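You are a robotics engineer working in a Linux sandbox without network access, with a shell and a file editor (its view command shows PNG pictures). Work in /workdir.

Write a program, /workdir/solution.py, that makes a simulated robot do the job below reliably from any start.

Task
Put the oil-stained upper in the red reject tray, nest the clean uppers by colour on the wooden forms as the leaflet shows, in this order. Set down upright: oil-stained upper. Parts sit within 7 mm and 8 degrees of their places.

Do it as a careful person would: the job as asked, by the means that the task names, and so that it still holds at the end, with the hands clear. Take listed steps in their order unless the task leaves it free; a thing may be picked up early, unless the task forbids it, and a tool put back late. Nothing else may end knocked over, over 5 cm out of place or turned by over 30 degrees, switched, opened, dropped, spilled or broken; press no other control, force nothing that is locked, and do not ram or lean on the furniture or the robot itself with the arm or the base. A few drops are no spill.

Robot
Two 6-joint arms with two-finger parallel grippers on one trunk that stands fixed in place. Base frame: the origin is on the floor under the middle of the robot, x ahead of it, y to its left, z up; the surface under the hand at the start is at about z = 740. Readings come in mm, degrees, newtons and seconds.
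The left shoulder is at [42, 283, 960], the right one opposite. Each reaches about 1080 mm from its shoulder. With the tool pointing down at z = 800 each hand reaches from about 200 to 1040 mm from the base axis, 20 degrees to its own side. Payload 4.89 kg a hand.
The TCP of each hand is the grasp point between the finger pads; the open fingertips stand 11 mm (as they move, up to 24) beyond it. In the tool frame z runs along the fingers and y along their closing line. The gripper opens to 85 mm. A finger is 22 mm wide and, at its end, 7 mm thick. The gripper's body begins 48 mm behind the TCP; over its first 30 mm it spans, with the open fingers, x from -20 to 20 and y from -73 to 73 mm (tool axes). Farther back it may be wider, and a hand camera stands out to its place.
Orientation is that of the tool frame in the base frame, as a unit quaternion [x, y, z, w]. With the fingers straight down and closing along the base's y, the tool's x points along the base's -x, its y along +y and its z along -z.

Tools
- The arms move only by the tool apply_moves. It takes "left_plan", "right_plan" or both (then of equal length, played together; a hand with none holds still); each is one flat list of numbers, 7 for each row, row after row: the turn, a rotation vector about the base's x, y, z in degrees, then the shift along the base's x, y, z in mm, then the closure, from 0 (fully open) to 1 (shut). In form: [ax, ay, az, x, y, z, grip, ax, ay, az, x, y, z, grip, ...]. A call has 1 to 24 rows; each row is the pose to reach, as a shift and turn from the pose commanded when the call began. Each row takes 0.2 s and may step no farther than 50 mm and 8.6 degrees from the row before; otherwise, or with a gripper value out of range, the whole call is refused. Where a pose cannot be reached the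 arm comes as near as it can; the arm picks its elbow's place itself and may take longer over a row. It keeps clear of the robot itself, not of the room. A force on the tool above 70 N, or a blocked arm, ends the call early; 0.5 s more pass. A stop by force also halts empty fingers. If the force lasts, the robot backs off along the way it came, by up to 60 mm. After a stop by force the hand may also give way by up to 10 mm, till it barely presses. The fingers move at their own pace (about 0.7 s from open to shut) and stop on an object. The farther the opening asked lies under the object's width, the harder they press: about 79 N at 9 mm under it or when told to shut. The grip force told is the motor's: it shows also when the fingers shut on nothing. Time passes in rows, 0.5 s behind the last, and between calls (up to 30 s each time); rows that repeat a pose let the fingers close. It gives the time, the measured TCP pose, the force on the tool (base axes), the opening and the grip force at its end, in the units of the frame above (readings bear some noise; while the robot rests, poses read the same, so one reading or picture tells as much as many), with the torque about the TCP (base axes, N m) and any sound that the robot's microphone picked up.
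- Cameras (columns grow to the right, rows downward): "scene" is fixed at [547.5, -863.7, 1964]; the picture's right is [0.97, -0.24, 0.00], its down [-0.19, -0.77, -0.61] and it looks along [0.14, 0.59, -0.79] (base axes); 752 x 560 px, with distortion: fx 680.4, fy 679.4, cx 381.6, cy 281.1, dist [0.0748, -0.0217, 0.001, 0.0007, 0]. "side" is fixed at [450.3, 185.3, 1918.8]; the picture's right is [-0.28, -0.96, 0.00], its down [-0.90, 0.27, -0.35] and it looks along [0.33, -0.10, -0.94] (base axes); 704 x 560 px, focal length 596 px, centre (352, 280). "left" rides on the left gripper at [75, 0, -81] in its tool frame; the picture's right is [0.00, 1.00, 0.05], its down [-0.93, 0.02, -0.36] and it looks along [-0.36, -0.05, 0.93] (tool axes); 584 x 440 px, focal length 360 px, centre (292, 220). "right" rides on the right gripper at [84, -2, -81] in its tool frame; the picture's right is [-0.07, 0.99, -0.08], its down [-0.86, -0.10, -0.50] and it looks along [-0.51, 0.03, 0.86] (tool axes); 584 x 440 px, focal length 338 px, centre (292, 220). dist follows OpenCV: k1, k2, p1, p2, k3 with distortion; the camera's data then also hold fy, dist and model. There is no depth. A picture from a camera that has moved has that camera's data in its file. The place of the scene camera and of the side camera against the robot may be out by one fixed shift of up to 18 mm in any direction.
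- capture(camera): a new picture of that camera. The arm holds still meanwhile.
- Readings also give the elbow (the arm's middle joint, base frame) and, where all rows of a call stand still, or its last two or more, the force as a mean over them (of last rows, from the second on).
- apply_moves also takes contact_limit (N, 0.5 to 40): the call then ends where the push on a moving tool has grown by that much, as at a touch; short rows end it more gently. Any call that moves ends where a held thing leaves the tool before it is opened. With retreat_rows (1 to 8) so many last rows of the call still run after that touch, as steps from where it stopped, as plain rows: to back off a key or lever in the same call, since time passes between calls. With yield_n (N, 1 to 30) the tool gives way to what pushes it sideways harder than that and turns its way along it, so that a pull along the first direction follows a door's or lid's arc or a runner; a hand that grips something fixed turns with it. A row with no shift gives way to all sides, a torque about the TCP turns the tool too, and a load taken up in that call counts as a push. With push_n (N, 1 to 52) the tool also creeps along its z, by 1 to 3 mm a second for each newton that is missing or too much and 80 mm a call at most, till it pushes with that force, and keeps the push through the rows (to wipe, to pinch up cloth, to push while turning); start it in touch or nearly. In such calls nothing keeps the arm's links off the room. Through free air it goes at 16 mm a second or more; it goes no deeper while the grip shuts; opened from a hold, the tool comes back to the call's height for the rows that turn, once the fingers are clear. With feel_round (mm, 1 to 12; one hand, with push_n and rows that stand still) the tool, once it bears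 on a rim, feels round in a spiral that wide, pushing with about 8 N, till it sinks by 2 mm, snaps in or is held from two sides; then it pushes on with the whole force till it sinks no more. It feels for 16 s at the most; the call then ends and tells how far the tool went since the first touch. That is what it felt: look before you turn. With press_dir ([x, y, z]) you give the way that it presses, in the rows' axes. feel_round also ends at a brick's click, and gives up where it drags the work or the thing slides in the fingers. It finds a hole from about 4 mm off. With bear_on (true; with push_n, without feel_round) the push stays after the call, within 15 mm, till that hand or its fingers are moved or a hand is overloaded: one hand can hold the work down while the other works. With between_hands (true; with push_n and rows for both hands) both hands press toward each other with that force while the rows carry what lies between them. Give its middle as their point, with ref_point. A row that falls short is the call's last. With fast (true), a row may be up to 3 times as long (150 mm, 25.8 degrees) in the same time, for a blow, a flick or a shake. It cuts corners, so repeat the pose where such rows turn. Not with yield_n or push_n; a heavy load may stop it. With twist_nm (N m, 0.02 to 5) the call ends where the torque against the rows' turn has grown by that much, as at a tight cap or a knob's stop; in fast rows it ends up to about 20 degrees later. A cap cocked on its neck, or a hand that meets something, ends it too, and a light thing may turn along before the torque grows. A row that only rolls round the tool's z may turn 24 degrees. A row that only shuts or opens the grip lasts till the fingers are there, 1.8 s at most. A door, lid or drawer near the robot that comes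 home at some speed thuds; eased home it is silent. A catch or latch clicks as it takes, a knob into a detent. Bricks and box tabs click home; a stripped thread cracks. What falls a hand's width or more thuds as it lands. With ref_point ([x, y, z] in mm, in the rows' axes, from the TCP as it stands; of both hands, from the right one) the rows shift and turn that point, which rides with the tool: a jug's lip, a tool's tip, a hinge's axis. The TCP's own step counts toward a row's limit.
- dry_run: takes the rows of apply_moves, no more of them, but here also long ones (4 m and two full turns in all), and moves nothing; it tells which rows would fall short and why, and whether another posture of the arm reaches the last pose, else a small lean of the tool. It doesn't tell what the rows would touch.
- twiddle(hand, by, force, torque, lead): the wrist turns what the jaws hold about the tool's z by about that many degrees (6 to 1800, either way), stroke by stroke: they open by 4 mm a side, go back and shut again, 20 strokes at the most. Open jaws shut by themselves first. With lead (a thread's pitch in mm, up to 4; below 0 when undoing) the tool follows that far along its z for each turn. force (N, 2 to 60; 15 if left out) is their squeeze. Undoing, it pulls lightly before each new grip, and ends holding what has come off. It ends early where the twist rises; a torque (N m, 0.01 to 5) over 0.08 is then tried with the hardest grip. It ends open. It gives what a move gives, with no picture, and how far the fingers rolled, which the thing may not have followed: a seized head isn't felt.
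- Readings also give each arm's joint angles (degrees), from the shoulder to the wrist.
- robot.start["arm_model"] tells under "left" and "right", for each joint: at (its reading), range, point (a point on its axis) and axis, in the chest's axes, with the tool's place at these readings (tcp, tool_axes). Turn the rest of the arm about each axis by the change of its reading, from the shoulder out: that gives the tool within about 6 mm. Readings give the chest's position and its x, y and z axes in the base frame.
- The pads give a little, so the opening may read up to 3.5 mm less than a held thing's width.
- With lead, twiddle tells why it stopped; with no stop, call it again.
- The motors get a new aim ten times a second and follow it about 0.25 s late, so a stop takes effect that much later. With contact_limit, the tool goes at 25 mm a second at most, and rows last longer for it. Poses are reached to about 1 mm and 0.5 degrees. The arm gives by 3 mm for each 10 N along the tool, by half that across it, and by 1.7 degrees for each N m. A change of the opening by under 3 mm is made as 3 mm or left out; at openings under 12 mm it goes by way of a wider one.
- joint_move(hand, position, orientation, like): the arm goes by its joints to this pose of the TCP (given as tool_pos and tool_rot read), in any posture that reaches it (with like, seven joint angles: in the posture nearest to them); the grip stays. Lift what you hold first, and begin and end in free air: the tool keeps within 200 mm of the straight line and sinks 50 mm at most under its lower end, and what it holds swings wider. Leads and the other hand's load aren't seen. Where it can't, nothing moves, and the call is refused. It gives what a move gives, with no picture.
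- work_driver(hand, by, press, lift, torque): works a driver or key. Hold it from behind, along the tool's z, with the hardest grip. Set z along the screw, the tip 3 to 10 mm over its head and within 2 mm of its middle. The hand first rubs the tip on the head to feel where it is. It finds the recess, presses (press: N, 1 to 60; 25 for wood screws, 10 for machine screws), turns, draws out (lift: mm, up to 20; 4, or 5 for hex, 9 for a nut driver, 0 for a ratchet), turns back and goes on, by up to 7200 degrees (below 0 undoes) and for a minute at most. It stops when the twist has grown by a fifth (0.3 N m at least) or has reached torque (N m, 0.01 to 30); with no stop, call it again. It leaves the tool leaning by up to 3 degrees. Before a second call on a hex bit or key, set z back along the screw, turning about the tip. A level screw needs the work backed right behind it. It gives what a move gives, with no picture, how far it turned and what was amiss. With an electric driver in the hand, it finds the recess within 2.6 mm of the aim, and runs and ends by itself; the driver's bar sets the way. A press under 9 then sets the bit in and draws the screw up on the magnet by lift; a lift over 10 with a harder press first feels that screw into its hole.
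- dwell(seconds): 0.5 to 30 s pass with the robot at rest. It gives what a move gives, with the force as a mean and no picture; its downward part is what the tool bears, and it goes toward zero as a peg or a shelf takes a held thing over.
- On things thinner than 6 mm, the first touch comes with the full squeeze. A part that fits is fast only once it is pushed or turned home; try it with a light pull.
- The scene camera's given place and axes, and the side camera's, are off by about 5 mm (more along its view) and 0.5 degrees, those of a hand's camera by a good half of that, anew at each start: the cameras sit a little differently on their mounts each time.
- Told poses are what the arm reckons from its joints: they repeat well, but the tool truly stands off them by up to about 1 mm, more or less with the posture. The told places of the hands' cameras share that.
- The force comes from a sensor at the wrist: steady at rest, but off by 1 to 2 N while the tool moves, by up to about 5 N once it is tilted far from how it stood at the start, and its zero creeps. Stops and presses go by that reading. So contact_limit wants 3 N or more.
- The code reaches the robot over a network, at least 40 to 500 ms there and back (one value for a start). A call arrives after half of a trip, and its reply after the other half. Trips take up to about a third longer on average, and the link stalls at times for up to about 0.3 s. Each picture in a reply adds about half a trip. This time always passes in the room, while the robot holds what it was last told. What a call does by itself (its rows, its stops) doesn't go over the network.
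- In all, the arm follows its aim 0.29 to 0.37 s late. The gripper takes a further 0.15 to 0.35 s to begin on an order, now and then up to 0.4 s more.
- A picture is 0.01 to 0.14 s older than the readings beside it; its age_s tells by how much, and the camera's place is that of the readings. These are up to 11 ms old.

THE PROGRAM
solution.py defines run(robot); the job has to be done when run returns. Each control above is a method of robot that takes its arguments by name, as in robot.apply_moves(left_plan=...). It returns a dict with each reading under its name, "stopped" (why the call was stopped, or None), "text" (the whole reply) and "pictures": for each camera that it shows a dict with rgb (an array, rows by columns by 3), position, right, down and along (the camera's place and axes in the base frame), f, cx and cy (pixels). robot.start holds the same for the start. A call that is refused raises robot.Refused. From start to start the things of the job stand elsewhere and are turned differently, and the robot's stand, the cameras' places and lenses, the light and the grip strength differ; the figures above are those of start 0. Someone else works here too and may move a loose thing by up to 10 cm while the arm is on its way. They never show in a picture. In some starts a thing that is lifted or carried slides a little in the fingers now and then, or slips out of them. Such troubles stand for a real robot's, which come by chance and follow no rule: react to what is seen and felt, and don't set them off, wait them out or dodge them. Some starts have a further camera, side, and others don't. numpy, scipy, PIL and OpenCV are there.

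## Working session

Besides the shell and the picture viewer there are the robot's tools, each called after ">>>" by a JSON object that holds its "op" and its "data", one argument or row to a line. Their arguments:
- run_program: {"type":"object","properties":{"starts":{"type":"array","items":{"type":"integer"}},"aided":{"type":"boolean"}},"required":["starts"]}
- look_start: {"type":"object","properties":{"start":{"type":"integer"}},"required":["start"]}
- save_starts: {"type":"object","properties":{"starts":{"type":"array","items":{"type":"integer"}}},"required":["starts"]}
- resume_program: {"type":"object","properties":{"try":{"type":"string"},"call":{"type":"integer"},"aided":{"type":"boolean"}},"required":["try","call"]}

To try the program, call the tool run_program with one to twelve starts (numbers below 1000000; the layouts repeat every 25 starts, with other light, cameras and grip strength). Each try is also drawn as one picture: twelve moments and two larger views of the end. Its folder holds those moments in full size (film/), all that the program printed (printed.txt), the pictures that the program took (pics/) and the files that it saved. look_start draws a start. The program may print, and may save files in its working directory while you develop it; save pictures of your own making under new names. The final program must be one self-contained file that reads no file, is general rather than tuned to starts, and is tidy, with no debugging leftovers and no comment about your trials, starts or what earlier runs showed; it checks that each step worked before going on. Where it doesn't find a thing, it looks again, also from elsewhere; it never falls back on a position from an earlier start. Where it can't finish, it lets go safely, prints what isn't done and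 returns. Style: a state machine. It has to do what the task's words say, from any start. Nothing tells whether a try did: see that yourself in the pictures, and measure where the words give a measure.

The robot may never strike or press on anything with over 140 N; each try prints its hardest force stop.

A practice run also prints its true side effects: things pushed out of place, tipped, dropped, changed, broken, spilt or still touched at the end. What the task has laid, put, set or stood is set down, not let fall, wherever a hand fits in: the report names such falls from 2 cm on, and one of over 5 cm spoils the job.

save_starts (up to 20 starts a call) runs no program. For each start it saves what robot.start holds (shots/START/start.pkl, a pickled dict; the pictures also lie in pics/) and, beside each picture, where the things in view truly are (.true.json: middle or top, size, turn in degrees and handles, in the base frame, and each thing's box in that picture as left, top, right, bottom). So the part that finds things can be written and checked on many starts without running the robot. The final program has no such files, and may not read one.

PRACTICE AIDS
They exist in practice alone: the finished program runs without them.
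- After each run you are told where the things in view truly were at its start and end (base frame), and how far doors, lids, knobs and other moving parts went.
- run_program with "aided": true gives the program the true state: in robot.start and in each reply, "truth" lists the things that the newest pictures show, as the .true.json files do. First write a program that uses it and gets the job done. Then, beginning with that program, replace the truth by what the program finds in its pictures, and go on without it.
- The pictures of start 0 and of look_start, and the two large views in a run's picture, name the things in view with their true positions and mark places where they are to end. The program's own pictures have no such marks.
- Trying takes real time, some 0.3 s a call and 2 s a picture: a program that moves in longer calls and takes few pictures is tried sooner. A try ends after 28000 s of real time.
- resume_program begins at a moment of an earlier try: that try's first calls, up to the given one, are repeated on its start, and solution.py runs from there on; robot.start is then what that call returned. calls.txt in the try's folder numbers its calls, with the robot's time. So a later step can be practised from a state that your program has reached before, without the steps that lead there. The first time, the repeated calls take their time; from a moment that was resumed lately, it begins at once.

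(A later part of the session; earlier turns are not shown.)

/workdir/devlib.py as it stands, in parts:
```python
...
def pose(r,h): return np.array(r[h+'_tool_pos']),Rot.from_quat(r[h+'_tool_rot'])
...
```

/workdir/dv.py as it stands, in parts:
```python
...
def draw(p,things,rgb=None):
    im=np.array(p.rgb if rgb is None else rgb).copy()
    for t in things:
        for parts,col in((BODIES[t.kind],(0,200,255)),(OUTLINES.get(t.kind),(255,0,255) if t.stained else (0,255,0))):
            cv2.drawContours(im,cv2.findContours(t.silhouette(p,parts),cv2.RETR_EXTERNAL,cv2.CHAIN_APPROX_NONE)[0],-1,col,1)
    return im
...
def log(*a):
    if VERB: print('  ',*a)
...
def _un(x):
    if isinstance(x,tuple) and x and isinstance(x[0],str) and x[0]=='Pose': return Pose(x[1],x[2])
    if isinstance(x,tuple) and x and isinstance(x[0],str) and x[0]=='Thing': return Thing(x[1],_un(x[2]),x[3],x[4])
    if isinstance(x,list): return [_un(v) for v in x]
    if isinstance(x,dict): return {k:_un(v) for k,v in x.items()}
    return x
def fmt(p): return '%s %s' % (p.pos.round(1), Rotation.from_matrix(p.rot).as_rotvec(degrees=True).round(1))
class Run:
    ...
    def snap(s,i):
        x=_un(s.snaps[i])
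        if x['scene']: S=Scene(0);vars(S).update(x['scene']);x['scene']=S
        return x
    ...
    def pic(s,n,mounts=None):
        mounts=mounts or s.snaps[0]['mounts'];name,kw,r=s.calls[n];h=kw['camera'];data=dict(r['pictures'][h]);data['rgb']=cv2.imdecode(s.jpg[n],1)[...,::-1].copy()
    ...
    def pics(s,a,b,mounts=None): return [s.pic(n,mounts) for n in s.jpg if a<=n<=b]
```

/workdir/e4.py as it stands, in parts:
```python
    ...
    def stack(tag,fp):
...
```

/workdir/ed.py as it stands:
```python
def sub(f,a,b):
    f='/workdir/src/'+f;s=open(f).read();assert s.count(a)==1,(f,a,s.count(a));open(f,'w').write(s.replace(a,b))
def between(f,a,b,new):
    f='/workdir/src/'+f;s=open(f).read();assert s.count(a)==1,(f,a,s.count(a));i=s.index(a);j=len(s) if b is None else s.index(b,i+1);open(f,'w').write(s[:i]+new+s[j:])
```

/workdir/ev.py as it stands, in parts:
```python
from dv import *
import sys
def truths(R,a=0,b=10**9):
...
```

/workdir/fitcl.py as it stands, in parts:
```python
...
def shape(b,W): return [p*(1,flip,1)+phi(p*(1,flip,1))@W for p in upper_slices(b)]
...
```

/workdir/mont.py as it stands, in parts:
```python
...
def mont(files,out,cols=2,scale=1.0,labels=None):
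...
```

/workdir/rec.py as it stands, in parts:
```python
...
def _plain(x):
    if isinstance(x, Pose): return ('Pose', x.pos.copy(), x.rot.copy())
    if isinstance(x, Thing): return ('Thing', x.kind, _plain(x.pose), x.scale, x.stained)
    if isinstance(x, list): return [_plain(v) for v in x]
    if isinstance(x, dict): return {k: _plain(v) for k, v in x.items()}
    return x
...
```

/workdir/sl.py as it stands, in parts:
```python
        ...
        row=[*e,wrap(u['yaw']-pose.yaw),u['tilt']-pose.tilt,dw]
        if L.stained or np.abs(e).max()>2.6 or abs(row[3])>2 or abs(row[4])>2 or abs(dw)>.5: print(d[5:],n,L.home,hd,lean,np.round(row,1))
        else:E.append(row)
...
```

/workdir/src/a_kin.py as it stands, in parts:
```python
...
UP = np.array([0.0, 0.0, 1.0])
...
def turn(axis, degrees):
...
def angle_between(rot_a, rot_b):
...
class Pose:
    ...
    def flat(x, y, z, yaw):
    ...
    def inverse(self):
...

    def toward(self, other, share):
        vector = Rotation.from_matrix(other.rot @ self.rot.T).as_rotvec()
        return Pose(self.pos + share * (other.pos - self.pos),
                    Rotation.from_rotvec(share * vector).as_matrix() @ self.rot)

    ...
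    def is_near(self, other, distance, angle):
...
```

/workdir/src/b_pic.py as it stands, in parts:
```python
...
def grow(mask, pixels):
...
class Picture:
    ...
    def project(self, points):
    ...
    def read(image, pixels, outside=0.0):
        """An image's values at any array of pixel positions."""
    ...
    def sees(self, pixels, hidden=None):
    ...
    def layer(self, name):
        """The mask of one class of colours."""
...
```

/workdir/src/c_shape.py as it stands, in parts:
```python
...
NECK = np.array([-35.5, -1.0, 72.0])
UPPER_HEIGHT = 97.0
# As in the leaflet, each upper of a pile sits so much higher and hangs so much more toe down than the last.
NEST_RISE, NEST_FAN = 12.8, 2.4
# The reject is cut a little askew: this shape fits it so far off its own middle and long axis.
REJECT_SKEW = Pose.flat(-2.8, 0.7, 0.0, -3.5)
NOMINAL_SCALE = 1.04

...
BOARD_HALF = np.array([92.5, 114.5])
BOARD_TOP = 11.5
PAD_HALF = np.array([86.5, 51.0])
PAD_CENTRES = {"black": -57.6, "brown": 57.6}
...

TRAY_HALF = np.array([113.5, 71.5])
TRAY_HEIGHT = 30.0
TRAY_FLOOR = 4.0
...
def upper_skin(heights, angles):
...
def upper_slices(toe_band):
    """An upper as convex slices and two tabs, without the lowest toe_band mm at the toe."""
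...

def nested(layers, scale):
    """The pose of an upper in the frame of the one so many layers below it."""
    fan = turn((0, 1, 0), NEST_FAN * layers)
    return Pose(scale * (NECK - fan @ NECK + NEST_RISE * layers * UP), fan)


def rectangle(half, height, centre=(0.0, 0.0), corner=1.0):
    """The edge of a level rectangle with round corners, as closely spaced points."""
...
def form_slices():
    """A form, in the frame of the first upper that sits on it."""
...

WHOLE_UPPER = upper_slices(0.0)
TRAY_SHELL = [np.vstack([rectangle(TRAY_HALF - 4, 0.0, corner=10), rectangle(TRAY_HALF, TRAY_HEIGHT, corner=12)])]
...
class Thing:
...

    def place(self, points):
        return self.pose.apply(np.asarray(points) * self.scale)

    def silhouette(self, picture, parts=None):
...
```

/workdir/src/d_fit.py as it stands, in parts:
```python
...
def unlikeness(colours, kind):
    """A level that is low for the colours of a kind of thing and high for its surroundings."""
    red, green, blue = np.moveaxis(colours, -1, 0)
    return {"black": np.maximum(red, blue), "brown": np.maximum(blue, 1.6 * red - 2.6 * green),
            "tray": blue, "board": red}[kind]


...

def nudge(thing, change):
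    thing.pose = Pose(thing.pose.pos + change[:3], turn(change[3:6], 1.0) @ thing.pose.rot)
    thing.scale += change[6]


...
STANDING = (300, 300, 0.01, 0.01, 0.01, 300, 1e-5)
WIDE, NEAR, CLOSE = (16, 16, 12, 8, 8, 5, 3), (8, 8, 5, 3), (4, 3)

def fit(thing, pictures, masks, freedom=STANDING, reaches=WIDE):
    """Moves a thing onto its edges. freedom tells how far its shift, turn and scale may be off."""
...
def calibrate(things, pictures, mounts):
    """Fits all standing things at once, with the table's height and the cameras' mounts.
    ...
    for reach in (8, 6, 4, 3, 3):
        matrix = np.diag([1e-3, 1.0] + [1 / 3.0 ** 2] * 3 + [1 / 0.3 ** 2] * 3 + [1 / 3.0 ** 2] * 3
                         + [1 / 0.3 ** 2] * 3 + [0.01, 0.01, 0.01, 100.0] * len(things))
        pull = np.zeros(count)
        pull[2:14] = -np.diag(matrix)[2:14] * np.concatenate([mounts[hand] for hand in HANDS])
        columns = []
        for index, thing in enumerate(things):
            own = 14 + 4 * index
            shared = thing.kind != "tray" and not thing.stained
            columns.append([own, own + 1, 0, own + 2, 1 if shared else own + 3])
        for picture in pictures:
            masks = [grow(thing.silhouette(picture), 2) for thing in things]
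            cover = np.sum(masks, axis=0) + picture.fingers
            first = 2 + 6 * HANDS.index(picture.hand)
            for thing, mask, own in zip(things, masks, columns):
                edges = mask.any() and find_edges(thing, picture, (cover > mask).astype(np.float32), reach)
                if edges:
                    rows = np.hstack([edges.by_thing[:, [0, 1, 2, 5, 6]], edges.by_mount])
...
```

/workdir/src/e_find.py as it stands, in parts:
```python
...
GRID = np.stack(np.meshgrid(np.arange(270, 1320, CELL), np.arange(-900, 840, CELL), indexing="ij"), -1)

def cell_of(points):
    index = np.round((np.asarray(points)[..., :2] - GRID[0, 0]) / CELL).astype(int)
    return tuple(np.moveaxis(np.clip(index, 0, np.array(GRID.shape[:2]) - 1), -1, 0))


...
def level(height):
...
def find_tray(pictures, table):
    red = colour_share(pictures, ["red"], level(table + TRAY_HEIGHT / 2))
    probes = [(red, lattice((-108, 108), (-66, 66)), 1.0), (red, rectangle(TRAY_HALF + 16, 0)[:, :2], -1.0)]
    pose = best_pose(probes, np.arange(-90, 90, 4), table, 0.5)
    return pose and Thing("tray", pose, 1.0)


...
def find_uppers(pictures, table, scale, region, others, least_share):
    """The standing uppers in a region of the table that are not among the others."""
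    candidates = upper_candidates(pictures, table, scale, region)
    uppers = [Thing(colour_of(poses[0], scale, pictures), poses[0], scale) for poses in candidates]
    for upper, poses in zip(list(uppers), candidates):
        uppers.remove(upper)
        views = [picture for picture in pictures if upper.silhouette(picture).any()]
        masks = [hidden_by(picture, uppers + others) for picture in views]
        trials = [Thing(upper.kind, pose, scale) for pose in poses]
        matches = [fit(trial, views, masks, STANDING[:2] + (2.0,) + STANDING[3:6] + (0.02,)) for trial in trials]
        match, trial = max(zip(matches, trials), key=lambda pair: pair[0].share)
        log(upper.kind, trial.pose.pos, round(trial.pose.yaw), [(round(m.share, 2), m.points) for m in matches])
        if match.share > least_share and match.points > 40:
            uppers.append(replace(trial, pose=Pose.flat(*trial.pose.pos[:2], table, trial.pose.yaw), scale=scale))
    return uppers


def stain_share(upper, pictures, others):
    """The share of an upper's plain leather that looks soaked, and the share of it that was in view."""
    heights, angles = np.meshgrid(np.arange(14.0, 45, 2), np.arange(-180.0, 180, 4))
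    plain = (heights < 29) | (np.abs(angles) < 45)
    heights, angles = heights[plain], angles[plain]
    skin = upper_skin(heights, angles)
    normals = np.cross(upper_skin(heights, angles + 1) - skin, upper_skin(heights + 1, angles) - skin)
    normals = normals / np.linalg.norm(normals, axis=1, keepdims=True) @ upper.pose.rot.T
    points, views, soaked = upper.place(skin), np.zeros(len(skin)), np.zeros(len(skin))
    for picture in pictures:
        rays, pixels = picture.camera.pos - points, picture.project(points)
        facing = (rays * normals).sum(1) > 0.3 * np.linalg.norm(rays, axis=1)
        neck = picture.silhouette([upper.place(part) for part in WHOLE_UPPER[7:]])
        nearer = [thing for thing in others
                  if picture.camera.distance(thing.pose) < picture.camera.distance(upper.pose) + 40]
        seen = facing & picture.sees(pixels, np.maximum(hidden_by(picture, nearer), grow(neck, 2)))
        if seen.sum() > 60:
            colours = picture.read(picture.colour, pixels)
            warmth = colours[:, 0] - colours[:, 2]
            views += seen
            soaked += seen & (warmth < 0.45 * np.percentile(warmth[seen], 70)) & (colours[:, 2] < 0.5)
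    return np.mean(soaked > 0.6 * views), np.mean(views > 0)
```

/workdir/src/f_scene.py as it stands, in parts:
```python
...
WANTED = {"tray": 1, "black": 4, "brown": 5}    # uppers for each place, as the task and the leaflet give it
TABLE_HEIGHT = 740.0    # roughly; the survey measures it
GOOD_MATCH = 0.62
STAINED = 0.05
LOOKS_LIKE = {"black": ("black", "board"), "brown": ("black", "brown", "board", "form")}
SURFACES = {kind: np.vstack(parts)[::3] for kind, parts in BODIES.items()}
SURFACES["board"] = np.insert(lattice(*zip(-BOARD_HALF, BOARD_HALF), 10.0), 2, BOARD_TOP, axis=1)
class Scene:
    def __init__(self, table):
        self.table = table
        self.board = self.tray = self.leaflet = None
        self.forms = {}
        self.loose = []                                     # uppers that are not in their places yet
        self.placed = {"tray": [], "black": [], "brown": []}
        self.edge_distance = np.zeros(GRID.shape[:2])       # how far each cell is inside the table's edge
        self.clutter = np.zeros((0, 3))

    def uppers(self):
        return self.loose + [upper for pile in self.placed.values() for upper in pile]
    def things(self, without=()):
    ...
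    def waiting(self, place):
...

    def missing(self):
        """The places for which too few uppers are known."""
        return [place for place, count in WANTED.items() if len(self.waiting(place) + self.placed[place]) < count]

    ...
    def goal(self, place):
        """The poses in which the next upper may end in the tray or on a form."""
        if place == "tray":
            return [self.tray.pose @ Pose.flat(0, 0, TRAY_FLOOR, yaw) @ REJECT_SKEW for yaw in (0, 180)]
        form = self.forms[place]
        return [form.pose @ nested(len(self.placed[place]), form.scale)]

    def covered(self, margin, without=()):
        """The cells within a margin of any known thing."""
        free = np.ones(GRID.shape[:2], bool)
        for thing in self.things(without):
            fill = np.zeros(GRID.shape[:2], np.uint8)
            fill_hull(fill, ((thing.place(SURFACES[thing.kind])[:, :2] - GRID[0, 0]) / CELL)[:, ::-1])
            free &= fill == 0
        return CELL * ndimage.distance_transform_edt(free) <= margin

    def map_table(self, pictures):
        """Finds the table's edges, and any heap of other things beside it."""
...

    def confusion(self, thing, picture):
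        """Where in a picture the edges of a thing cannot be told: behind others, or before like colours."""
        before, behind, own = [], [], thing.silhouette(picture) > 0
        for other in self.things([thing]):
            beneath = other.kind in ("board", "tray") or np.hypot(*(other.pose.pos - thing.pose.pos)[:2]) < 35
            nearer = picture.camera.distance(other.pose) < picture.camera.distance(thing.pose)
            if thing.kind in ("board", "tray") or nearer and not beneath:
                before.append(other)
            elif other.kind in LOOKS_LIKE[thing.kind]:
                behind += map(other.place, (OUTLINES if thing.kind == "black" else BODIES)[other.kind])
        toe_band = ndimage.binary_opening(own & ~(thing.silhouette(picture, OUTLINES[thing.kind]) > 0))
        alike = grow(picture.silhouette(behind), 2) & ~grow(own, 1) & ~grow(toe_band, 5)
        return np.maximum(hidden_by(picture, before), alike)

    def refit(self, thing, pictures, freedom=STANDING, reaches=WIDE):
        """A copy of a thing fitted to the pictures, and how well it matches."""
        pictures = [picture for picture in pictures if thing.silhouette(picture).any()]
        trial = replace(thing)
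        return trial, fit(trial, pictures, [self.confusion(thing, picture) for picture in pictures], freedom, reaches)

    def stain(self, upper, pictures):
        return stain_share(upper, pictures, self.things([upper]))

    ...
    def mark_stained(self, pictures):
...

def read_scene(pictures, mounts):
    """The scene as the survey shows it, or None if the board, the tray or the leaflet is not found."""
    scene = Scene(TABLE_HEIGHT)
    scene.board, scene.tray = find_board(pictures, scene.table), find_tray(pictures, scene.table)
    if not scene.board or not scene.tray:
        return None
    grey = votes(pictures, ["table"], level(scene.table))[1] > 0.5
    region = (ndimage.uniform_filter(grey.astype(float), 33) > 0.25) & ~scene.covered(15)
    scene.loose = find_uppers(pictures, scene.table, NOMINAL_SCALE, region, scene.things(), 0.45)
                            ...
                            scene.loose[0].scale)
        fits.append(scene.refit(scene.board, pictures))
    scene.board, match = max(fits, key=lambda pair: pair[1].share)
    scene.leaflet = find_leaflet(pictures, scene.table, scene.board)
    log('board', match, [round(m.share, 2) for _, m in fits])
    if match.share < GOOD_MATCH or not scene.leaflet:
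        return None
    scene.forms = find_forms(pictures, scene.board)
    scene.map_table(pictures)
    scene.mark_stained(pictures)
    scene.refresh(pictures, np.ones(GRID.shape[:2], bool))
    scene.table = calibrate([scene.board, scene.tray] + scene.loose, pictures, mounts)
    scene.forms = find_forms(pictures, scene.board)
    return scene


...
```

```bash
cd /workdir && python sl.py 018; python sl.py 019 020; python sl.py 021; grep -h "width" runs/018_start0/log.txt | head -3; grep -c slipped runs/01[6-9]*/log.txt runs/02*/log.txt
```

```text
018_start0 38 tray 180 45 [ 3.3 -1.2 -0.3  3.  -0.3  0. ]
018_start1 39 tray 180 -15 [ 3.3 -1.  -0.9  4.2 -0.3  0. ]
018_start1 56 black 180 -15 [ 1.1 -0.8 -4.5 -0.8  0.8 -2.2]
018_start1 172 brown 165 -15 [ 3.5 -1.8 -5.9 -1.8 -0.1 -2.2]
018_start26 39 tray 180 -15 [ 3.1 -2.1 -1.6  3.2 -0.2  0. ]
018_start50 75 tray 180 0 [ 1.1  0.5  1.3  3.8 -0.2  0. ]
28 [ 0.46 -0.1  -1.22 -0.1  -0.2  -0.01] [0.69 0.64 0.41 0.27 0.19 0.07]
0 nan nan
021_start1 39 tray 180 -15 [ 3.2 -1.1 -1.6  3.8 -0.2  0. ]
021_start1 184 brown 165 -15 [ 3.6 -1.6 -5.  -2.1 -0.3 -1.9]
021_start126 39 tray 180 -15 [ 3.2 -0.4 -0.5  3.5 -0.   0. ]
021_start126 73 brown 180 0 [-0.4  0.5 -2.3  1.1  0.7 -1.7]
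021_start202 47 tray 0 0 [ 2.2 -1.   1.3  3.6 -0.1  0. ]
021_start202 95 black -165 -30 [ 1.8  1.4 -2.2  2.4 -0.5 -1.7]
021_start202 175 brown 165 0 [-0.2 -0.5 -4.   0.2 -0.4 -1.7]
021_start202 220 brown 180 -15 [ 1.3 -1.4 -2.8 -0.7 -1.3 -2.3]
021_start203 40 tray 180 0 [ 2.8 -0.8 -0.1  4.3 -0.1  0. ]
021_start25 39 tray 180 45 [ 5.5 -1.6 -0.3  3.3 -0.3  0. ]
021_start25 137 brown 180 0 [ 0.7  0.  -3.3 -0.6 -1.6 -1.5]
021_start25 154 black 165 -15 [ 1.7 -2.5 -8.8 -5.  -0.3 -4.4]
021_start25 186 brown 180 -30 [-0.9  0.8 -5.5  0.4 -2.5 -2.6]
021_start50 62 tray 180 45 [13.1  0.3 -6.3  6.3  0.7 -5.7]
021_start50 160 black 165 -15 [ 1.2 -0.8 -3.9 -1.7  0.3 -1.7]
021_start50 196 black 165 -15 [ 2.2 -2.2 -9.  -3.8  0.8 -3.2]
021_start50 212 brown 180 0 [ 1.1  1.  -3.5 -0.1 -1.3 -1.5]
46 [ 0.63  0.39 -0.28  0.08 -0.14  0.  ] [0.94 0.72 0.89 0.43 0.27 0.  ]
   width 49.6 79.1
   width 49.3 79.2
   width 48.4 79.1
runs/016_start126/log.txt:0
runs/017_start126/log.txt:0
runs/018_start0/log.txt:0
runs/018_start1/log.txt:0
runs/018_start26/log.txt:0
runs/018_start50/log.txt:3
runs/019_start0/log.txt:0
runs/020_start50/log.txt:0
runs/021_start1/log.txt:0
runs/021_start126/log.txt:2
runs/021_start202/log.txt:1
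runs/021_start203/log.txt:0
runs/021_start25/log.txt:0
runs/021_start50/log.txt:2
numpy/_core/fromnumeric.py:3860: RuntimeWarning: Mean of empty slice.
  return _methods._mean(a, axis=axis, dtype=dtype,
numpy/_core/_methods.py:144: RuntimeWarning: invalid value encountered in scalar divide
  ret = ret.dtype.type(ret / rcount)
numpy/_core/_methods.py:222: RuntimeWarning: Degrees of freedom <= 0 for slice
  ret = _var(a, axis=axis, dtype=dtype, out=out, ddof=ddof,
numpy/_core/_methods.py:180: RuntimeWarning: invalid value encountered in divide
  arrmean = um.true_divide(arrmean, div, out=arrmean,
numpy/_core/_methods.py:214: RuntimeWarning: invalid value encountered in scalar divide
  ret = ret.dtype.type(ret / rcount)
```

```bash
cd /workdir && cp -r src src_021 && cat > w.py <<'E'
from ed import *
sub('c_shape.py','''# The reject is cut a little askew: this shape fits it so far off its own middle and long axis.
REJECT_SKEW = Pose.flat(-2.8, 0.7, 0.0, -3.5)
''','')
sub('c_shape.py','''UPPER_HEIGHT = 97.0
''','''NECK_TAPER = 0.42       # the neck's loss of width with height
UPPER_HEIGHT = 97.0
''')
sub('c_shape.py','''TRAY_HALF = np.array([113.5, 71.5])
TRAY_HEIGHT = 30.0''','''TRAY_HALF = np.array([111.5, 70.5])
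TRAY_HEIGHT = 29.5''')
sub('c_shape.py','''def nested(layers''','''def as_reject(points):
    """From a clean upper to the reject, which is cut for the other foot."""
    return points @ np.array([[1.0, -0.008, 0.0], [-0.033, -1.0, 0.0], [0.019, 0.0, 1.0]]) + (-3.2, 0.5, 0.0)


def nested(layers''')
between('c_shape.py','WHOLE_UPPER = upper','    def place(self','''UPPERS = ("black", "brown", "reject")
BODIES = {"black": upper_slices(0.0), "brown": upper_slices(0.0), "reject": list(map(as_reject, upper_slices(0.0))),
          "tray": [np.vstack([rectangle(TRAY_HALF - 1, 0.0, corner=7), rectangle(TRAY_HALF, TRAY_HEIGHT, corner=7)])],
          "board": [np.vstack([rectangle(BOARD_HALF, 0.0), rectangle(BOARD_HALF, BOARD_TOP)])], "form": form_slices()}
# The part of each thing that stands out against the table.
OUTLINES = {**BODIES, "brown": upper_slices(10.8), "reject": list(map(as_reject, upper_slices(10.8))),
            "board": [rectangle(PAD_HALF, BOARD_TOP, (0.0, PAD_CENTRES["black"]), 3.0)]}


@dataclass(eq=False)
class Thing:
    kind: str
    pose: Pose
    scale: float

    @property
    def home(self):
        return "tray" if self.kind == "reject" else self.kind

    @property
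    def neck(self):
        return self.place(as_reject(NECK) if self.kind == "reject" else NECK)

    @property
    def middle(self):
        return self.place(UP * UPPER_HEIGHT / 2)

    def at(self, pose):
        return replace(self, pose=pose)

''')
sub('d_fit.py','''    return {"black": np.maximum(red, blue), "brown": np.maximum(blue, 1.6 * red - 2.6 * green),
            "tray": blue, "board": red}[kind]''','''    return {"black": np.maximum(red, blue), "tray": blue, "board": red}.get(
        kind, np.maximum(blue, 1.6 * red - 2.6 * green))''')
sub('d_fit.py','''            shared = thing.kind != "tray" and not thing.stained
            columns.append([own, own + 1, 0, own + 2, 1 if shared else own + 3])''','''            columns.append([own, own + 1, 0, own + 2, own + 3 if thing.home == "tray" else 1])''')
sub('e_find.py','for part in WHOLE_UPPER[7:]]','for part in BODIES[upper.kind][7:]]')
E
python w.py; sed -i "s/x.scale, x.stained)/x.scale, False)/" rec.py; sed -i "s/return Thing(x\[1\],_un(x\[2\]),x\[3\],x\[4\])/return Thing('reject' if x[4] else x[1],_un(x[2]),x[3])/; s/if t.stained else/if t.kind=='reject' else/" dv.py; sed -i 's/L.stained or //' sl.py
cat > w.py <<'E'
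from dv import *
ims=[]
for d in sorted(glob.glob('runs/021*')):
    R=Run(d);i=[i for i,x in enumerate(R.snaps) if x['state']=='verify'][0];x=R.snap(i);S=x['scene'];n=x['n']
    p=[R.pic(m) for m in [m for m in R.jpg if m<=n][-2:]][0];u=S.placed['tray'][0]
    c=p.project(u.pose.pos+30*UP).astype(int);y=max(c[1]-100,0);x0=max(c[0]-130,0);C=p.colour[y:y+200,x0:x0+260];r,g,b=np.moveaxis(C,-1,0)
    F=[unlikeness(C,'reject'),np.maximum(b,1.1*(r-2*g+b)/(r+.08))]
    ims.append(np.vstack([p.rgb[y:y+200,x0:x0+260]]+[np.dstack([np.clip(f*255,0,255).astype(np.uint8)]*3) for f in F]))
cv2.imwrite('/tmp/a.png',np.hstack(ims)[...,::-1])
E
python w.py
```

```text
(no output)
```

View /tmp/a.png

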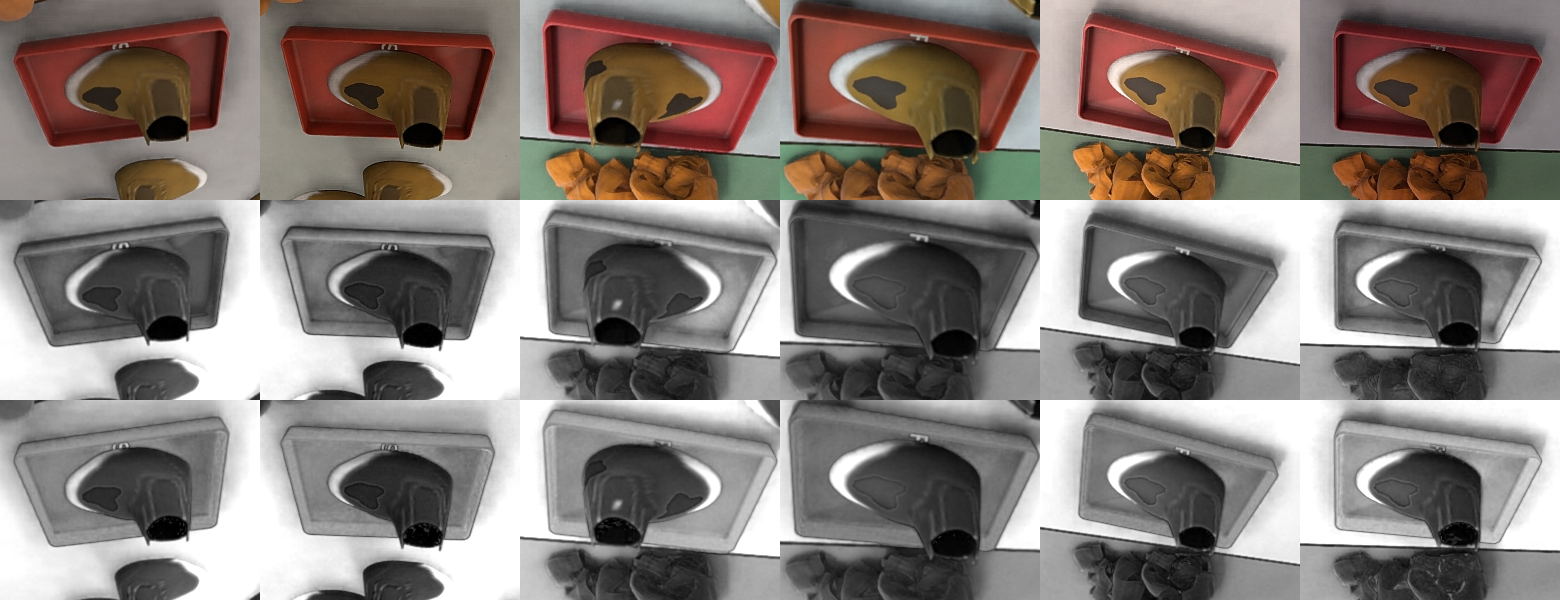

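```bash
cd /workdir && cat > src/e_lost.py <<'E'
# ------------------------------------------------------------------------------------------------
# Finding an upper that has fallen, however it lies
# ------------------------------------------------------------------------------------------------

BULK = np.array([-12.0, 0.0, 32.0])     # about the middle of an upper's volume
TONES = {"black": "dark", "tray": "red", "brown": "warm", "reject": "warm", "form": "warm", "board": "warm"}


def shell_patches():
    """Patches that cover an upper and its opening: their middles, and their normals times their areas."""
    heights, angles = (grid.ravel() for grid in np.meshgrid(np.arange(6, 84, 12), np.arange(-180, 180, 24)))
    areas = np.cross(upper_skin(heights, angles + 12) - upper_skin(heights, angles - 12),
                     upper_skin(heights + 6, angles) - upper_skin(heights - 6, angles))
    opening = np.vstack([share * upper_skin(0, np.arange(-180, 180, 36)) for share in (0.45, 0.87)])
    return np.vstack([upper_skin(heights, angles), opening]), np.vstack([areas] + [520 * UP] * len(opening))


PATCHES, PATCH_AREAS = shell_patches()


class Evidence:
    """What speaks for and against a further upper of a kind, pixel by pixel, beside the known things."""

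    def __init__(self, pictures, kind, things):
        self.views = [(picture, self.weigh(picture, TONES[kind], things)) for picture in pictures]

    @staticmethod
    def weigh(picture, tone, things):
        """Two images: the evidence, and the distance of any tall thing that may hide the upper."""
        expected, distance = np.full(picture.shape, "none"), np.full(picture.shape, 3000.0)
        ranges = {thing: 3000.0 if thing.kind in ("board", "tray") else
                  np.linalg.norm(thing.middle - picture.camera.pos) for thing in things}
        for thing in sorted(things, key=ranges.get, reverse=True):
            shown = thing.silhouette(picture) > 0
            expected[shown], distance[shown] = TONES[thing.kind], ranges[thing]
            if thing.kind == "board":
                expected[thing.silhouette(picture, OUTLINES["board"]) > 0] = "dark"
        weight = np.full(picture.shape, -1.0)
        for name, strength in (("dark", 0.4), (tone, 1.0)):
            weight = np.where(picture.layer(name), strength - grow(expected == name, 2), weight)
        weight = cv2.GaussianBlur(weight * ~picture.fingers, (0, 0), 2.5)
        return np.dstack([weight, distance]).astype(np.float32)

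    def strongest(self, table, region):
        """The point above a region of the table that most pictures show as unexplained."""
        heights = table + np.arange(20, 170, 12)
        points = np.stack([level(height)[::2, ::2] for height in heights], 2)
        total, views = np.zeros((2,) + points.shape[:-1])
        for picture, image in self.views:
            pixels = picture.project(points)
            weight = picture.read(image, pixels)[..., 0]
            total, views = total + np.minimum(weight, 2 * weight), views + picture.sees(pixels)
        score = ndimage.gaussian_filter(np.maximum(total - 1, 0) / (views + 2), 1.6) * region[::2, ::2, None]
        log('   strongest', points[np.unravel_index(score.argmax(), score.shape)], score.max())
        return points[np.unravel_index(score.argmax(), score.shape)]

    def scores(self, middles, rots, scale):
        """For many poses at once, how much area in mm^2 an upper there would explain in each picture."""
        turned = rots.transpose(0, 2, 1)
        points, areas = middles[:, None] + scale * (PATCHES - BULK) @ turned, PATCH_AREAS @ turned
        total = np.zeros(len(middles))
        for picture, image in self.views:
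            rays = middles - picture.camera.pos
            ranges = np.linalg.norm(rays, axis=1, keepdims=True)
            weight, cover = np.moveaxis(picture.read(image, picture.project(points)), -1, 0)
            total += (np.abs(areas @ (rays / ranges)[..., None])[..., 0] * weight * (cover > ranges - 35)).sum(1)
        return total / (2 * len(self.views))

    def likely_poses(self, around, table, scale):
        """The best few unlike poses near a point, bred from random ones by ever smaller changes."""
        random = np.random.default_rng(0)
        quaternions = random.normal(size=(3000, 4)) * np.repeat([(1, 1, 1, 1), (0.15, 0.15, 1, 1)], 1500, axis=0)
        middles, rots = around + random.normal(0, 18, (3000, 3)), Rotation.from_quat(quaternions).as_matrix()
        scores = self.scores(middles, rots, scale)
        for spread, count in zip(np.geomspace(14, 2.5, 14), np.geomspace(60, 6, 14).astype(int)):
            kept = unlike_best(scores, rots, count)
            changes = random.normal(0, spread, (2, len(kept), 30, 3)) * (np.arange(30) > 0)[:, None]
            middles = (middles[kept, None] + 0.6 * changes[0]).reshape(-1, 3)
            rots = turn(changes[1].reshape(-1, 3), 1.0) @ np.repeat(rots[kept], 30, axis=0)
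            middles[:, 2] = np.maximum(middles[:, 2], table - scale * (rots[:, 2] @ (PATCHES - BULK).T).min(1))
            scores = self.scores(middles, rots, scale)
        log('   likely', scores[unlike_best(scores, rots, 4)].round())
        return [Pose(middles[i] - scale * rots[i] @ BULK, rots[i]) for i in unlike_best(scores, rots, 4)]


def unlike_best(scores, rots, count):
    kept, scores = [], scores.copy()
    while len(kept) < count and np.isfinite(scores.max()):
        kept.append(scores.argmax())
        scores[(rots * rots[kept[-1]]).sum((1, 2)) > 1 + 2 * np.cos(np.radians(25))] = -np.inf
    return kept


E
cat > w.py <<'E'
from ed import *
sub('d_fit.py','np.maximum(blue, 1.6 * red - 2.6 * green))','np.maximum(blue, 1.3 * (red - 2 * green + blue) / (red + 0.12)))')
sub('d_fit.py','''WIDE, NEAR, CLOSE = (16, 16, 12, 8, 8, 5, 3), (8, 8, 5, 3), (4, 3)''','''ANY_SIZE = (300, 300, 2.0, 0.01, 0.01, 300, 0.02)
SEATED = (20, 20, 20, 5, 5, 20, 1e-5)
FALLEN = (30, 30, 30, 30, 30, 30, 1e-5)
WIDE, NEAR = (16, 16, 12, 8, 8, 5, 3), (8, 8, 5, 3)''')
sub('e_find.py','STANDING[:2] + (2.0,) + STANDING[3:6] + (0.02,))','ANY_SIZE)')
sub('e_find.py','''uppers.append(replace(trial, pose=Pose.flat(*trial.pose.pos[:2], table, trial.pose.yaw), scale=scale))''','''uppers.append(upper.at(trial.pose.stood_at(table)))''')
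sub('a_kin.py','''    def toward(self''','''    def stood_at(self, height):
        return Pose.flat(*self.pos[:2], height, self.yaw)

    def toward(self''')
sub('f_scene.py','''GOOD_MATCH = 0.62
''','''GOOD_MATCH, FAIR_MATCH, NO_MATCH = 0.62, 0.48, 0.35
''')
sub('f_scene.py','''LOOKS_LIKE = {"black": ("black", "board"), "brown": ("black", "brown", "board", "form")}
''','')
sub('f_scene.py','''elif other.kind in LOOKS_LIKE[thing.kind]:''','''elif other.kind in ("black", "board") or TONES[other.kind] == TONES[thing.kind]:''')
sub('f_scene.py',''' @ REJECT_SKEW for''',''' for''')
sub('f_scene.py','''    def missing(self):''','''    def astray(self):
        """The loose uppers that do not stand on the table."""
        return [upper for upper in self.loose if not upper.pose.is_near(upper.pose.stood_at(self.table), 0.5, 0.5)]

    def missing(self):''')
sub('f_scene.py','''    def covered(self''','''    def misfit(self, upper, place):
        """How far an upper is from the next free seat of a place, as a share of what the task allows."""
        return min(max(np.linalg.norm(upper.middle - upper.at(goal).middle) / ALLOWED_SHIFT,
                       angle_between(upper.pose.rot, goal.rot) / ALLOWED_TURN) for goal in self.goal(place))

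    def covered(self''')
sub('f_scene.py','''TABLE_HEIGHT = ''','''ALLOWED_SHIFT, ALLOWED_TURN = 7.0, 8.0
TABLE_HEIGHT = ''')
between('f_scene.py','    def stain(self','def read_scene','''    def is_double(self, seen, without=()):
        return any(upper.pose.is_near(seen.pose, 7, 15) for upper in self.uppers() if upper not in without)

    def settled(self, pose):
        standing = pose.stood_at(self.table)
        return standing if pose.is_near(standing, 2.5, 3.0) else pose

    def refresh(self, pictures, region=EVERYWHERE):
        """Brings what is known of a region up to date."""
        self.follow_tray(pictures)
        for upper in list(self.loose):
            if region[cell_of(upper.pose.pos)]:
                self.recheck_loose(upper, pictures)
        self.find_missing(pictures, region)
        if not self.missing():
            for place, pile in self.placed.items():
                if pile and region[cell_of(pile[-1].pose.pos)]:
                    self.recheck_top(place, pictures)
            self.find_missing(pictures, region)

    def follow_tray(self, pictures):
        """Tells whether the pictures show the tray, and takes note if it has been moved."""
        seen, match = self.refit(self.tray, pictures)
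        log('   tray', match, fmt(self.tray.pose.inverse() @ seen.pose))
        if match.points > 40 and match.share < GOOD_MATCH:
            elsewhere = find_tray(pictures, self.table)
            seen, match = self.refit(self.tray, pictures, start=elsewhere and elsewhere.pose)
        shown = match.points > 40 and match.share > GOOD_MATCH
        if shown and not seen.pose.is_near(self.tray.pose, 2.5, 1.5):
            self.tray.pose = seen.pose
        return shown

    def recheck_loose(self, upper, pictures):
        freedom, least = (FALLEN, FAIR_MATCH) if upper in self.astray() else (STANDING, GOOD_MATCH)
        seen, match = self.refit(upper, pictures, freedom, NEAR)
        log('   loose', upper.kind, upper.pose.pos.round(), match)
        if match.points > 40 and match.share < least:
            self.loose.remove(upper)
        elif match.points > 100:
            upper.pose = self.settled(seen.pose)

    def recheck_top(self, place, pictures):
        top = self.placed[place][-1]
        if any(np.linalg.norm(upper.middle - top.middle) < 105 for upper in self.astray()):
            return
        self.placed[place].pop()
        seen, match = self.refit(top, pictures, SEATED)
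        log('   top', place, match, round(self.misfit(seen, place), 2))
        if match.points < 60 or NO_MATCH < match.share < GOOD_MATCH:
            self.placed[place].append(top)
        elif match.share > NO_MATCH and not self.is_double(seen):
            (self.placed[place] if self.misfit(seen, place) < 1 else self.loose).append(seen)

    def find_missing(self, pictures, region):
        region = region & (self.edge_distance > 0)
        if self.missing():
            self.adopt(find_uppers(pictures, self.table, self.board.scale, region & ~self.covered(20),
                                   self.things(), GOOD_MATCH), pictures)
        for place in self.missing():
            self.adopt(self.find_fallen("reject" if place == "tray" else place, pictures, region), pictures)

    def find_fallen(self, kind, pictures, region):
        """An upper in any pose, perhaps slipped over another one or a form, as a list of at most one."""
        evidence, scale = Evidence(pictures, kind, self.things()), self.size_of(kind)
        around = evidence.strongest(self.table, region)
        bearers = [thing for thing in self.uppers() + list(self.forms.values())
                   if np.hypot(*(thing.neck - around)[:2]) < 80]
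        poses = evidence.likely_poses(around, self.table, scale)
        if bearers:
            bearer = max(bearers, key=lambda thing: thing.pose.pos[2] + 5 * (thing.kind != "form"))
            poses.append(bearer.pose @ nested(bearer.kind != "form", scale))
        fits = [self.refit(Thing(kind, pose, scale), pictures, FALLEN) for pose in poses]
        fits = [(match.share, seen) for seen, match in fits if match.points > 60 and not self.is_double(seen)]
        gains = [evidence.scores(seen.place(BULK)[None], seen.pose.rot[None], scale)[0] for _, seen in fits]
        log('   fallen', kind, [(round(share, 2), round(gain), seen.middle.round(), round(seen.pose.yaw), round(seen.pose.tilt)) for (share, seen), gain in zip(fits, gains)])
        share, seen = max(fits, key=lambda pair: pair[0], default=(0.0, None))
        self.hint = around
        return [seen.at(self.settled(seen.pose))] if share > FAIR_MATCH else []

    def size_of(self, kind):
        return (self.tray if kind == "reject" else self.board).scale

    def adopt(self, found, pictures):
        """Adds newly found uppers as far as they are missed. The stain tells the reject from the brown ones."""
        stains = {upper: stain_share(upper, pictures, [thing for thing in self.things() + found if thing is not upper])
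                  if upper.kind != "black" else 0.0 for upper in found}
        log('   stains', np.round(sorted(stains.values()), 2))
        for upper in sorted(found, key=stains.get, reverse=True):
            missing = self.missing()
            if upper.kind != "black":
                rejected = "tray" in missing and (stains[upper] > STAINED or "brown" not in missing and len(found) == 1)
                upper.kind = "reject" if rejected else "brown"
                upper.scale = self.size_of(upper.kind)
            if upper.home in missing:
                self.loose.append(upper)
        for upper in self.waiting("tray"):
            if upper in found:
                self.recheck_loose(upper, pictures)


''')
sub('f_scene.py','''    def refit(self, thing, pictures, freedom=STANDING, reaches=WIDE):
        """A copy of a thing fitted to the pictures, and how well it matches."""
        pictures = [picture for picture in pictures if thing.silhouette(picture).any()]
        trial = replace(thing)
        return trial, fit(trial, pictures, [self.confusion(thing, picture) for picture in pictures], freedom, reaches)
''','''    def refit(self, thing, pictures, freedom=STANDING, reaches=WIDE, start=None):
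        """A copy of a thing fitted to the pictures, and how well it matches."""
        trial, others = thing.at(start or thing.pose), self.things([thing])
        pictures = [picture for picture in pictures if trial.silhouette(picture).any()]
        return trial, fit(trial, pictures, [confusion(trial, others, picture) for picture in pictures], freedom, reaches)
''')
s=open('src/f_scene.py').read();i=s.index('    def confusion(self');j=s.index('    def refit(');c=s[i:j];open('src/f_scene.py','w').write(s[:i]+s[j:])
c=''.join(l[4:] if l.strip() else l for l in c.splitlines(True)).replace('(self, thing, picture)','(thing, others, picture)').replace('self.things([thing])','others')
sub('d_fit.py','def nudge(',c+'\ndef nudge(')
sub('e_lost.py','''TONES = {"black": "dark", "tray": "red", "brown": "warm", "reject": "warm", "form": "warm", "board": "warm"}
''','')
sub('c_shape.py','''UPPERS = ("black", "brown", "reject")
''','''TONES = {"black": "dark", "tray": "red", "brown": "warm", "reject": "warm", "form": "warm", "board": "warm"}
''')
sub('e_find.py','''

def cell_of''','''EVERYWHERE = np.ones(GRID.shape[:2], bool)


def cell_of''')
sub('e_find.py','''looks soaked, and the share of it that was in view."""''','''looks soaked."""''')
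sub('e_find.py','''np.mean(soaked > 0.6 * views), np.mean(views > 0)''','''np.mean(soaked > 0.6 * views)''')
sub('e_find.py','''Thing("tray", pose, 1.0)''','''Thing("tray", pose, NOMINAL_SCALE)''')
sub('e_find.py','''rectangle(TRAY_HALF + 16, 0)''','''rectangle(TRAY_HALF + 22, 0)''')
sub('c_shape.py','''TRAY_HALF = np.array([111.5, 70.5])
TRAY_HEIGHT = 29.5''','''# The tray is made to the reject's size.
TRAY_HALF = np.array([105.5, 66.5])
TRAY_HEIGHT = 28.0''')
sub('f_scene.py','''        self.clutter = np.zeros((0, 3))
''','''        self.clutter = np.zeros((0, 3))
        self.hint = None                                    # where a missing upper is most likely to be
''')
sub('f_scene.py','''    scene.mark_stained(pictures)
    scene.refresh(pictures, np.ones(GRID.shape[:2], bool))
    scene.table = calibrate([scene.board, scene.tray] + scene.loose, pictures, mounts)
''','''    found, scene.loose = scene.loose, []
    scene.adopt(found, pictures)
    scene.refresh(pictures)
    standing = [upper for upper in scene.loose if upper not in scene.astray()]
    scene.table = calibrate([scene.board, scene.tray] + standing, pictures, mounts)
''')
sub('f_scene.py','''    scene.map_table(pictures)
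''','''    scene.map_table(pictures)
    for upper in list(scene.loose):
        scene.recheck_loose(upper, pictures)
''')
E
python w.py && cat > w.py <<'E'
from dv import *
import dv,time
R=Run('runs/018_start50');print([(s['n'],s['state']) for s in R.snaps],list(R.jpg))
x=R.snap(-1);S=x['scene'];S.tray.scale*=1.075;dv.VERB=True;print(S.missing(),x['trouble'])
P=R.pics(107,x['n']);print([p.n for p in P])
t=time.time();S.refresh(P[:3],np.linalg.norm(GRID-x['trouble'][:2],axis=-1)<250);print(time.time()-t)
print([q for q in P[0].truth if 'brown' in q['name']])
mont([draw(p,S.astray()) for p in P[:3]],'/tmp/a.png',3,1)
E
python w.py
```

```text
[(30, 'survey'), (44, 'search'), (52, 'search'), (67, 'search'), (75, 'carry'), (82, 'verify'), (92, 'carry'), (98, 'verify'), (142, 'search')] [3, 5, 7, 9, 11, 13, 15, 18, 20, 22, 24, 26, 28, 30, 32, 34, 40, 42, 44, 46, 48, 50, 52, 55, 57, 63, 65, 67, 69, 71, 75, 80, 82, 85, 87, 92, 98, 100, 102, 109, 111, 113, 115, 117, 119, 121, 123, 125, 127, 130, 132, 134, 136, 138, 140, 142]
['brown'] [832.62 119.81 849.36]
[109, 111, 113, 115, 117, 119, 121, 123, 125, 127, 130, 132, 134, 136, 138, 140, 142]
      tray Match(share=0.6363636363636364, points=33) [-3.8 -9.9 -0. ] [-0.   0.  -2.8]
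      loose brown [628. 150. 741.] Match(share=0.9789473684210527, points=190)
   cand [666. -12.] 0.4817201
   cand [606.  66.] 0.44247112
   cand [876. 366.] 0.4244309
   brown [663.05  -6.04 740.54] 77 [(0.0, 137), (0.0, 151)]
   brown [606.    66.   740.54] -110 [(0.0, 78), (0.0, 80), (0.0, 82)]
   black [876.   366.   740.54] 20 [(0.0, 101), (0.0, 114)]
      stains []
      strongest [1050.    216.    904.54] 0.06245947655521332
      likely [191. 158. 148. 144.]
      fallen brown [(0.46, -213, array([1044.,  247.,  881.]), -88, 163), (0.44, -331, array([1068.,  249.,  928.]), -114, 20), (0.54, -485, array([1052.,  247.,  884.]), -55, 156), (0.4, -230, array([1054.,  250.,  940.]), -84, 20)]
      stains [0.]
      top black Match(share=0.8771929824561403, points=114) 0.27
2.1141107082366943
[{'name': 'small brown upper', 'centre': [623.0, -96.0, 789.0], 'size': [149.0, 94.0, 97.0], 'yaw': -127.0, 'tilt': 0, 'foot_top_z': [740.0, 837.0]}, {'name': 'small brown upper', 'centre': [822.0, 104.0, 800.0], 'size': [149.0, 94.0, 97.0], 'yaw': 28.0, 'tilt': 0, 'foot_top_z': [751.0, 848.0]}, {'name': 'small brown upper', 'centre': [886.0, -136.0, 789.0], 'size': [149.0, 94.0, 97.0], 'yaw': 8.0, 'tilt': 0, 'foot_top_z': [740.0, 837.0]}, {'name': 'small brown upper', 'centre': [627.0, 151.0, 789.0], 'size': [149.0, 94.0, 97.0], 'yaw': 103.0, 'tilt': 0, 'foot_top_z': [740.0, 837.0]}, {'name': 'small brown upper', 'centre': [836.0, 575.0, 789.0], 'size': [149.0, 94.0, 97.0], 'yaw': 148.0, 'tilt': 0, 'foot_top_z': [740.0, 837.0]}]
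```

```bash
cd /workdir && cat > w.py <<'E'
from dv import *
R=Run('runs/018_start50')
x=R.snap(-1);S=x['scene'];S.tray.scale*=1.075
P=R.pics(107,x['n'])[:3]
E=Evidence(P,'brown',S.things())
mont([p.rgb for p in P]+[np.dstack([((im[...,0]+1)*127).astype(np.uint8)]*3) for p,im in E.views],'/tmp/a.png',3,1)
E
python w.py
```

```text
(no output)
```

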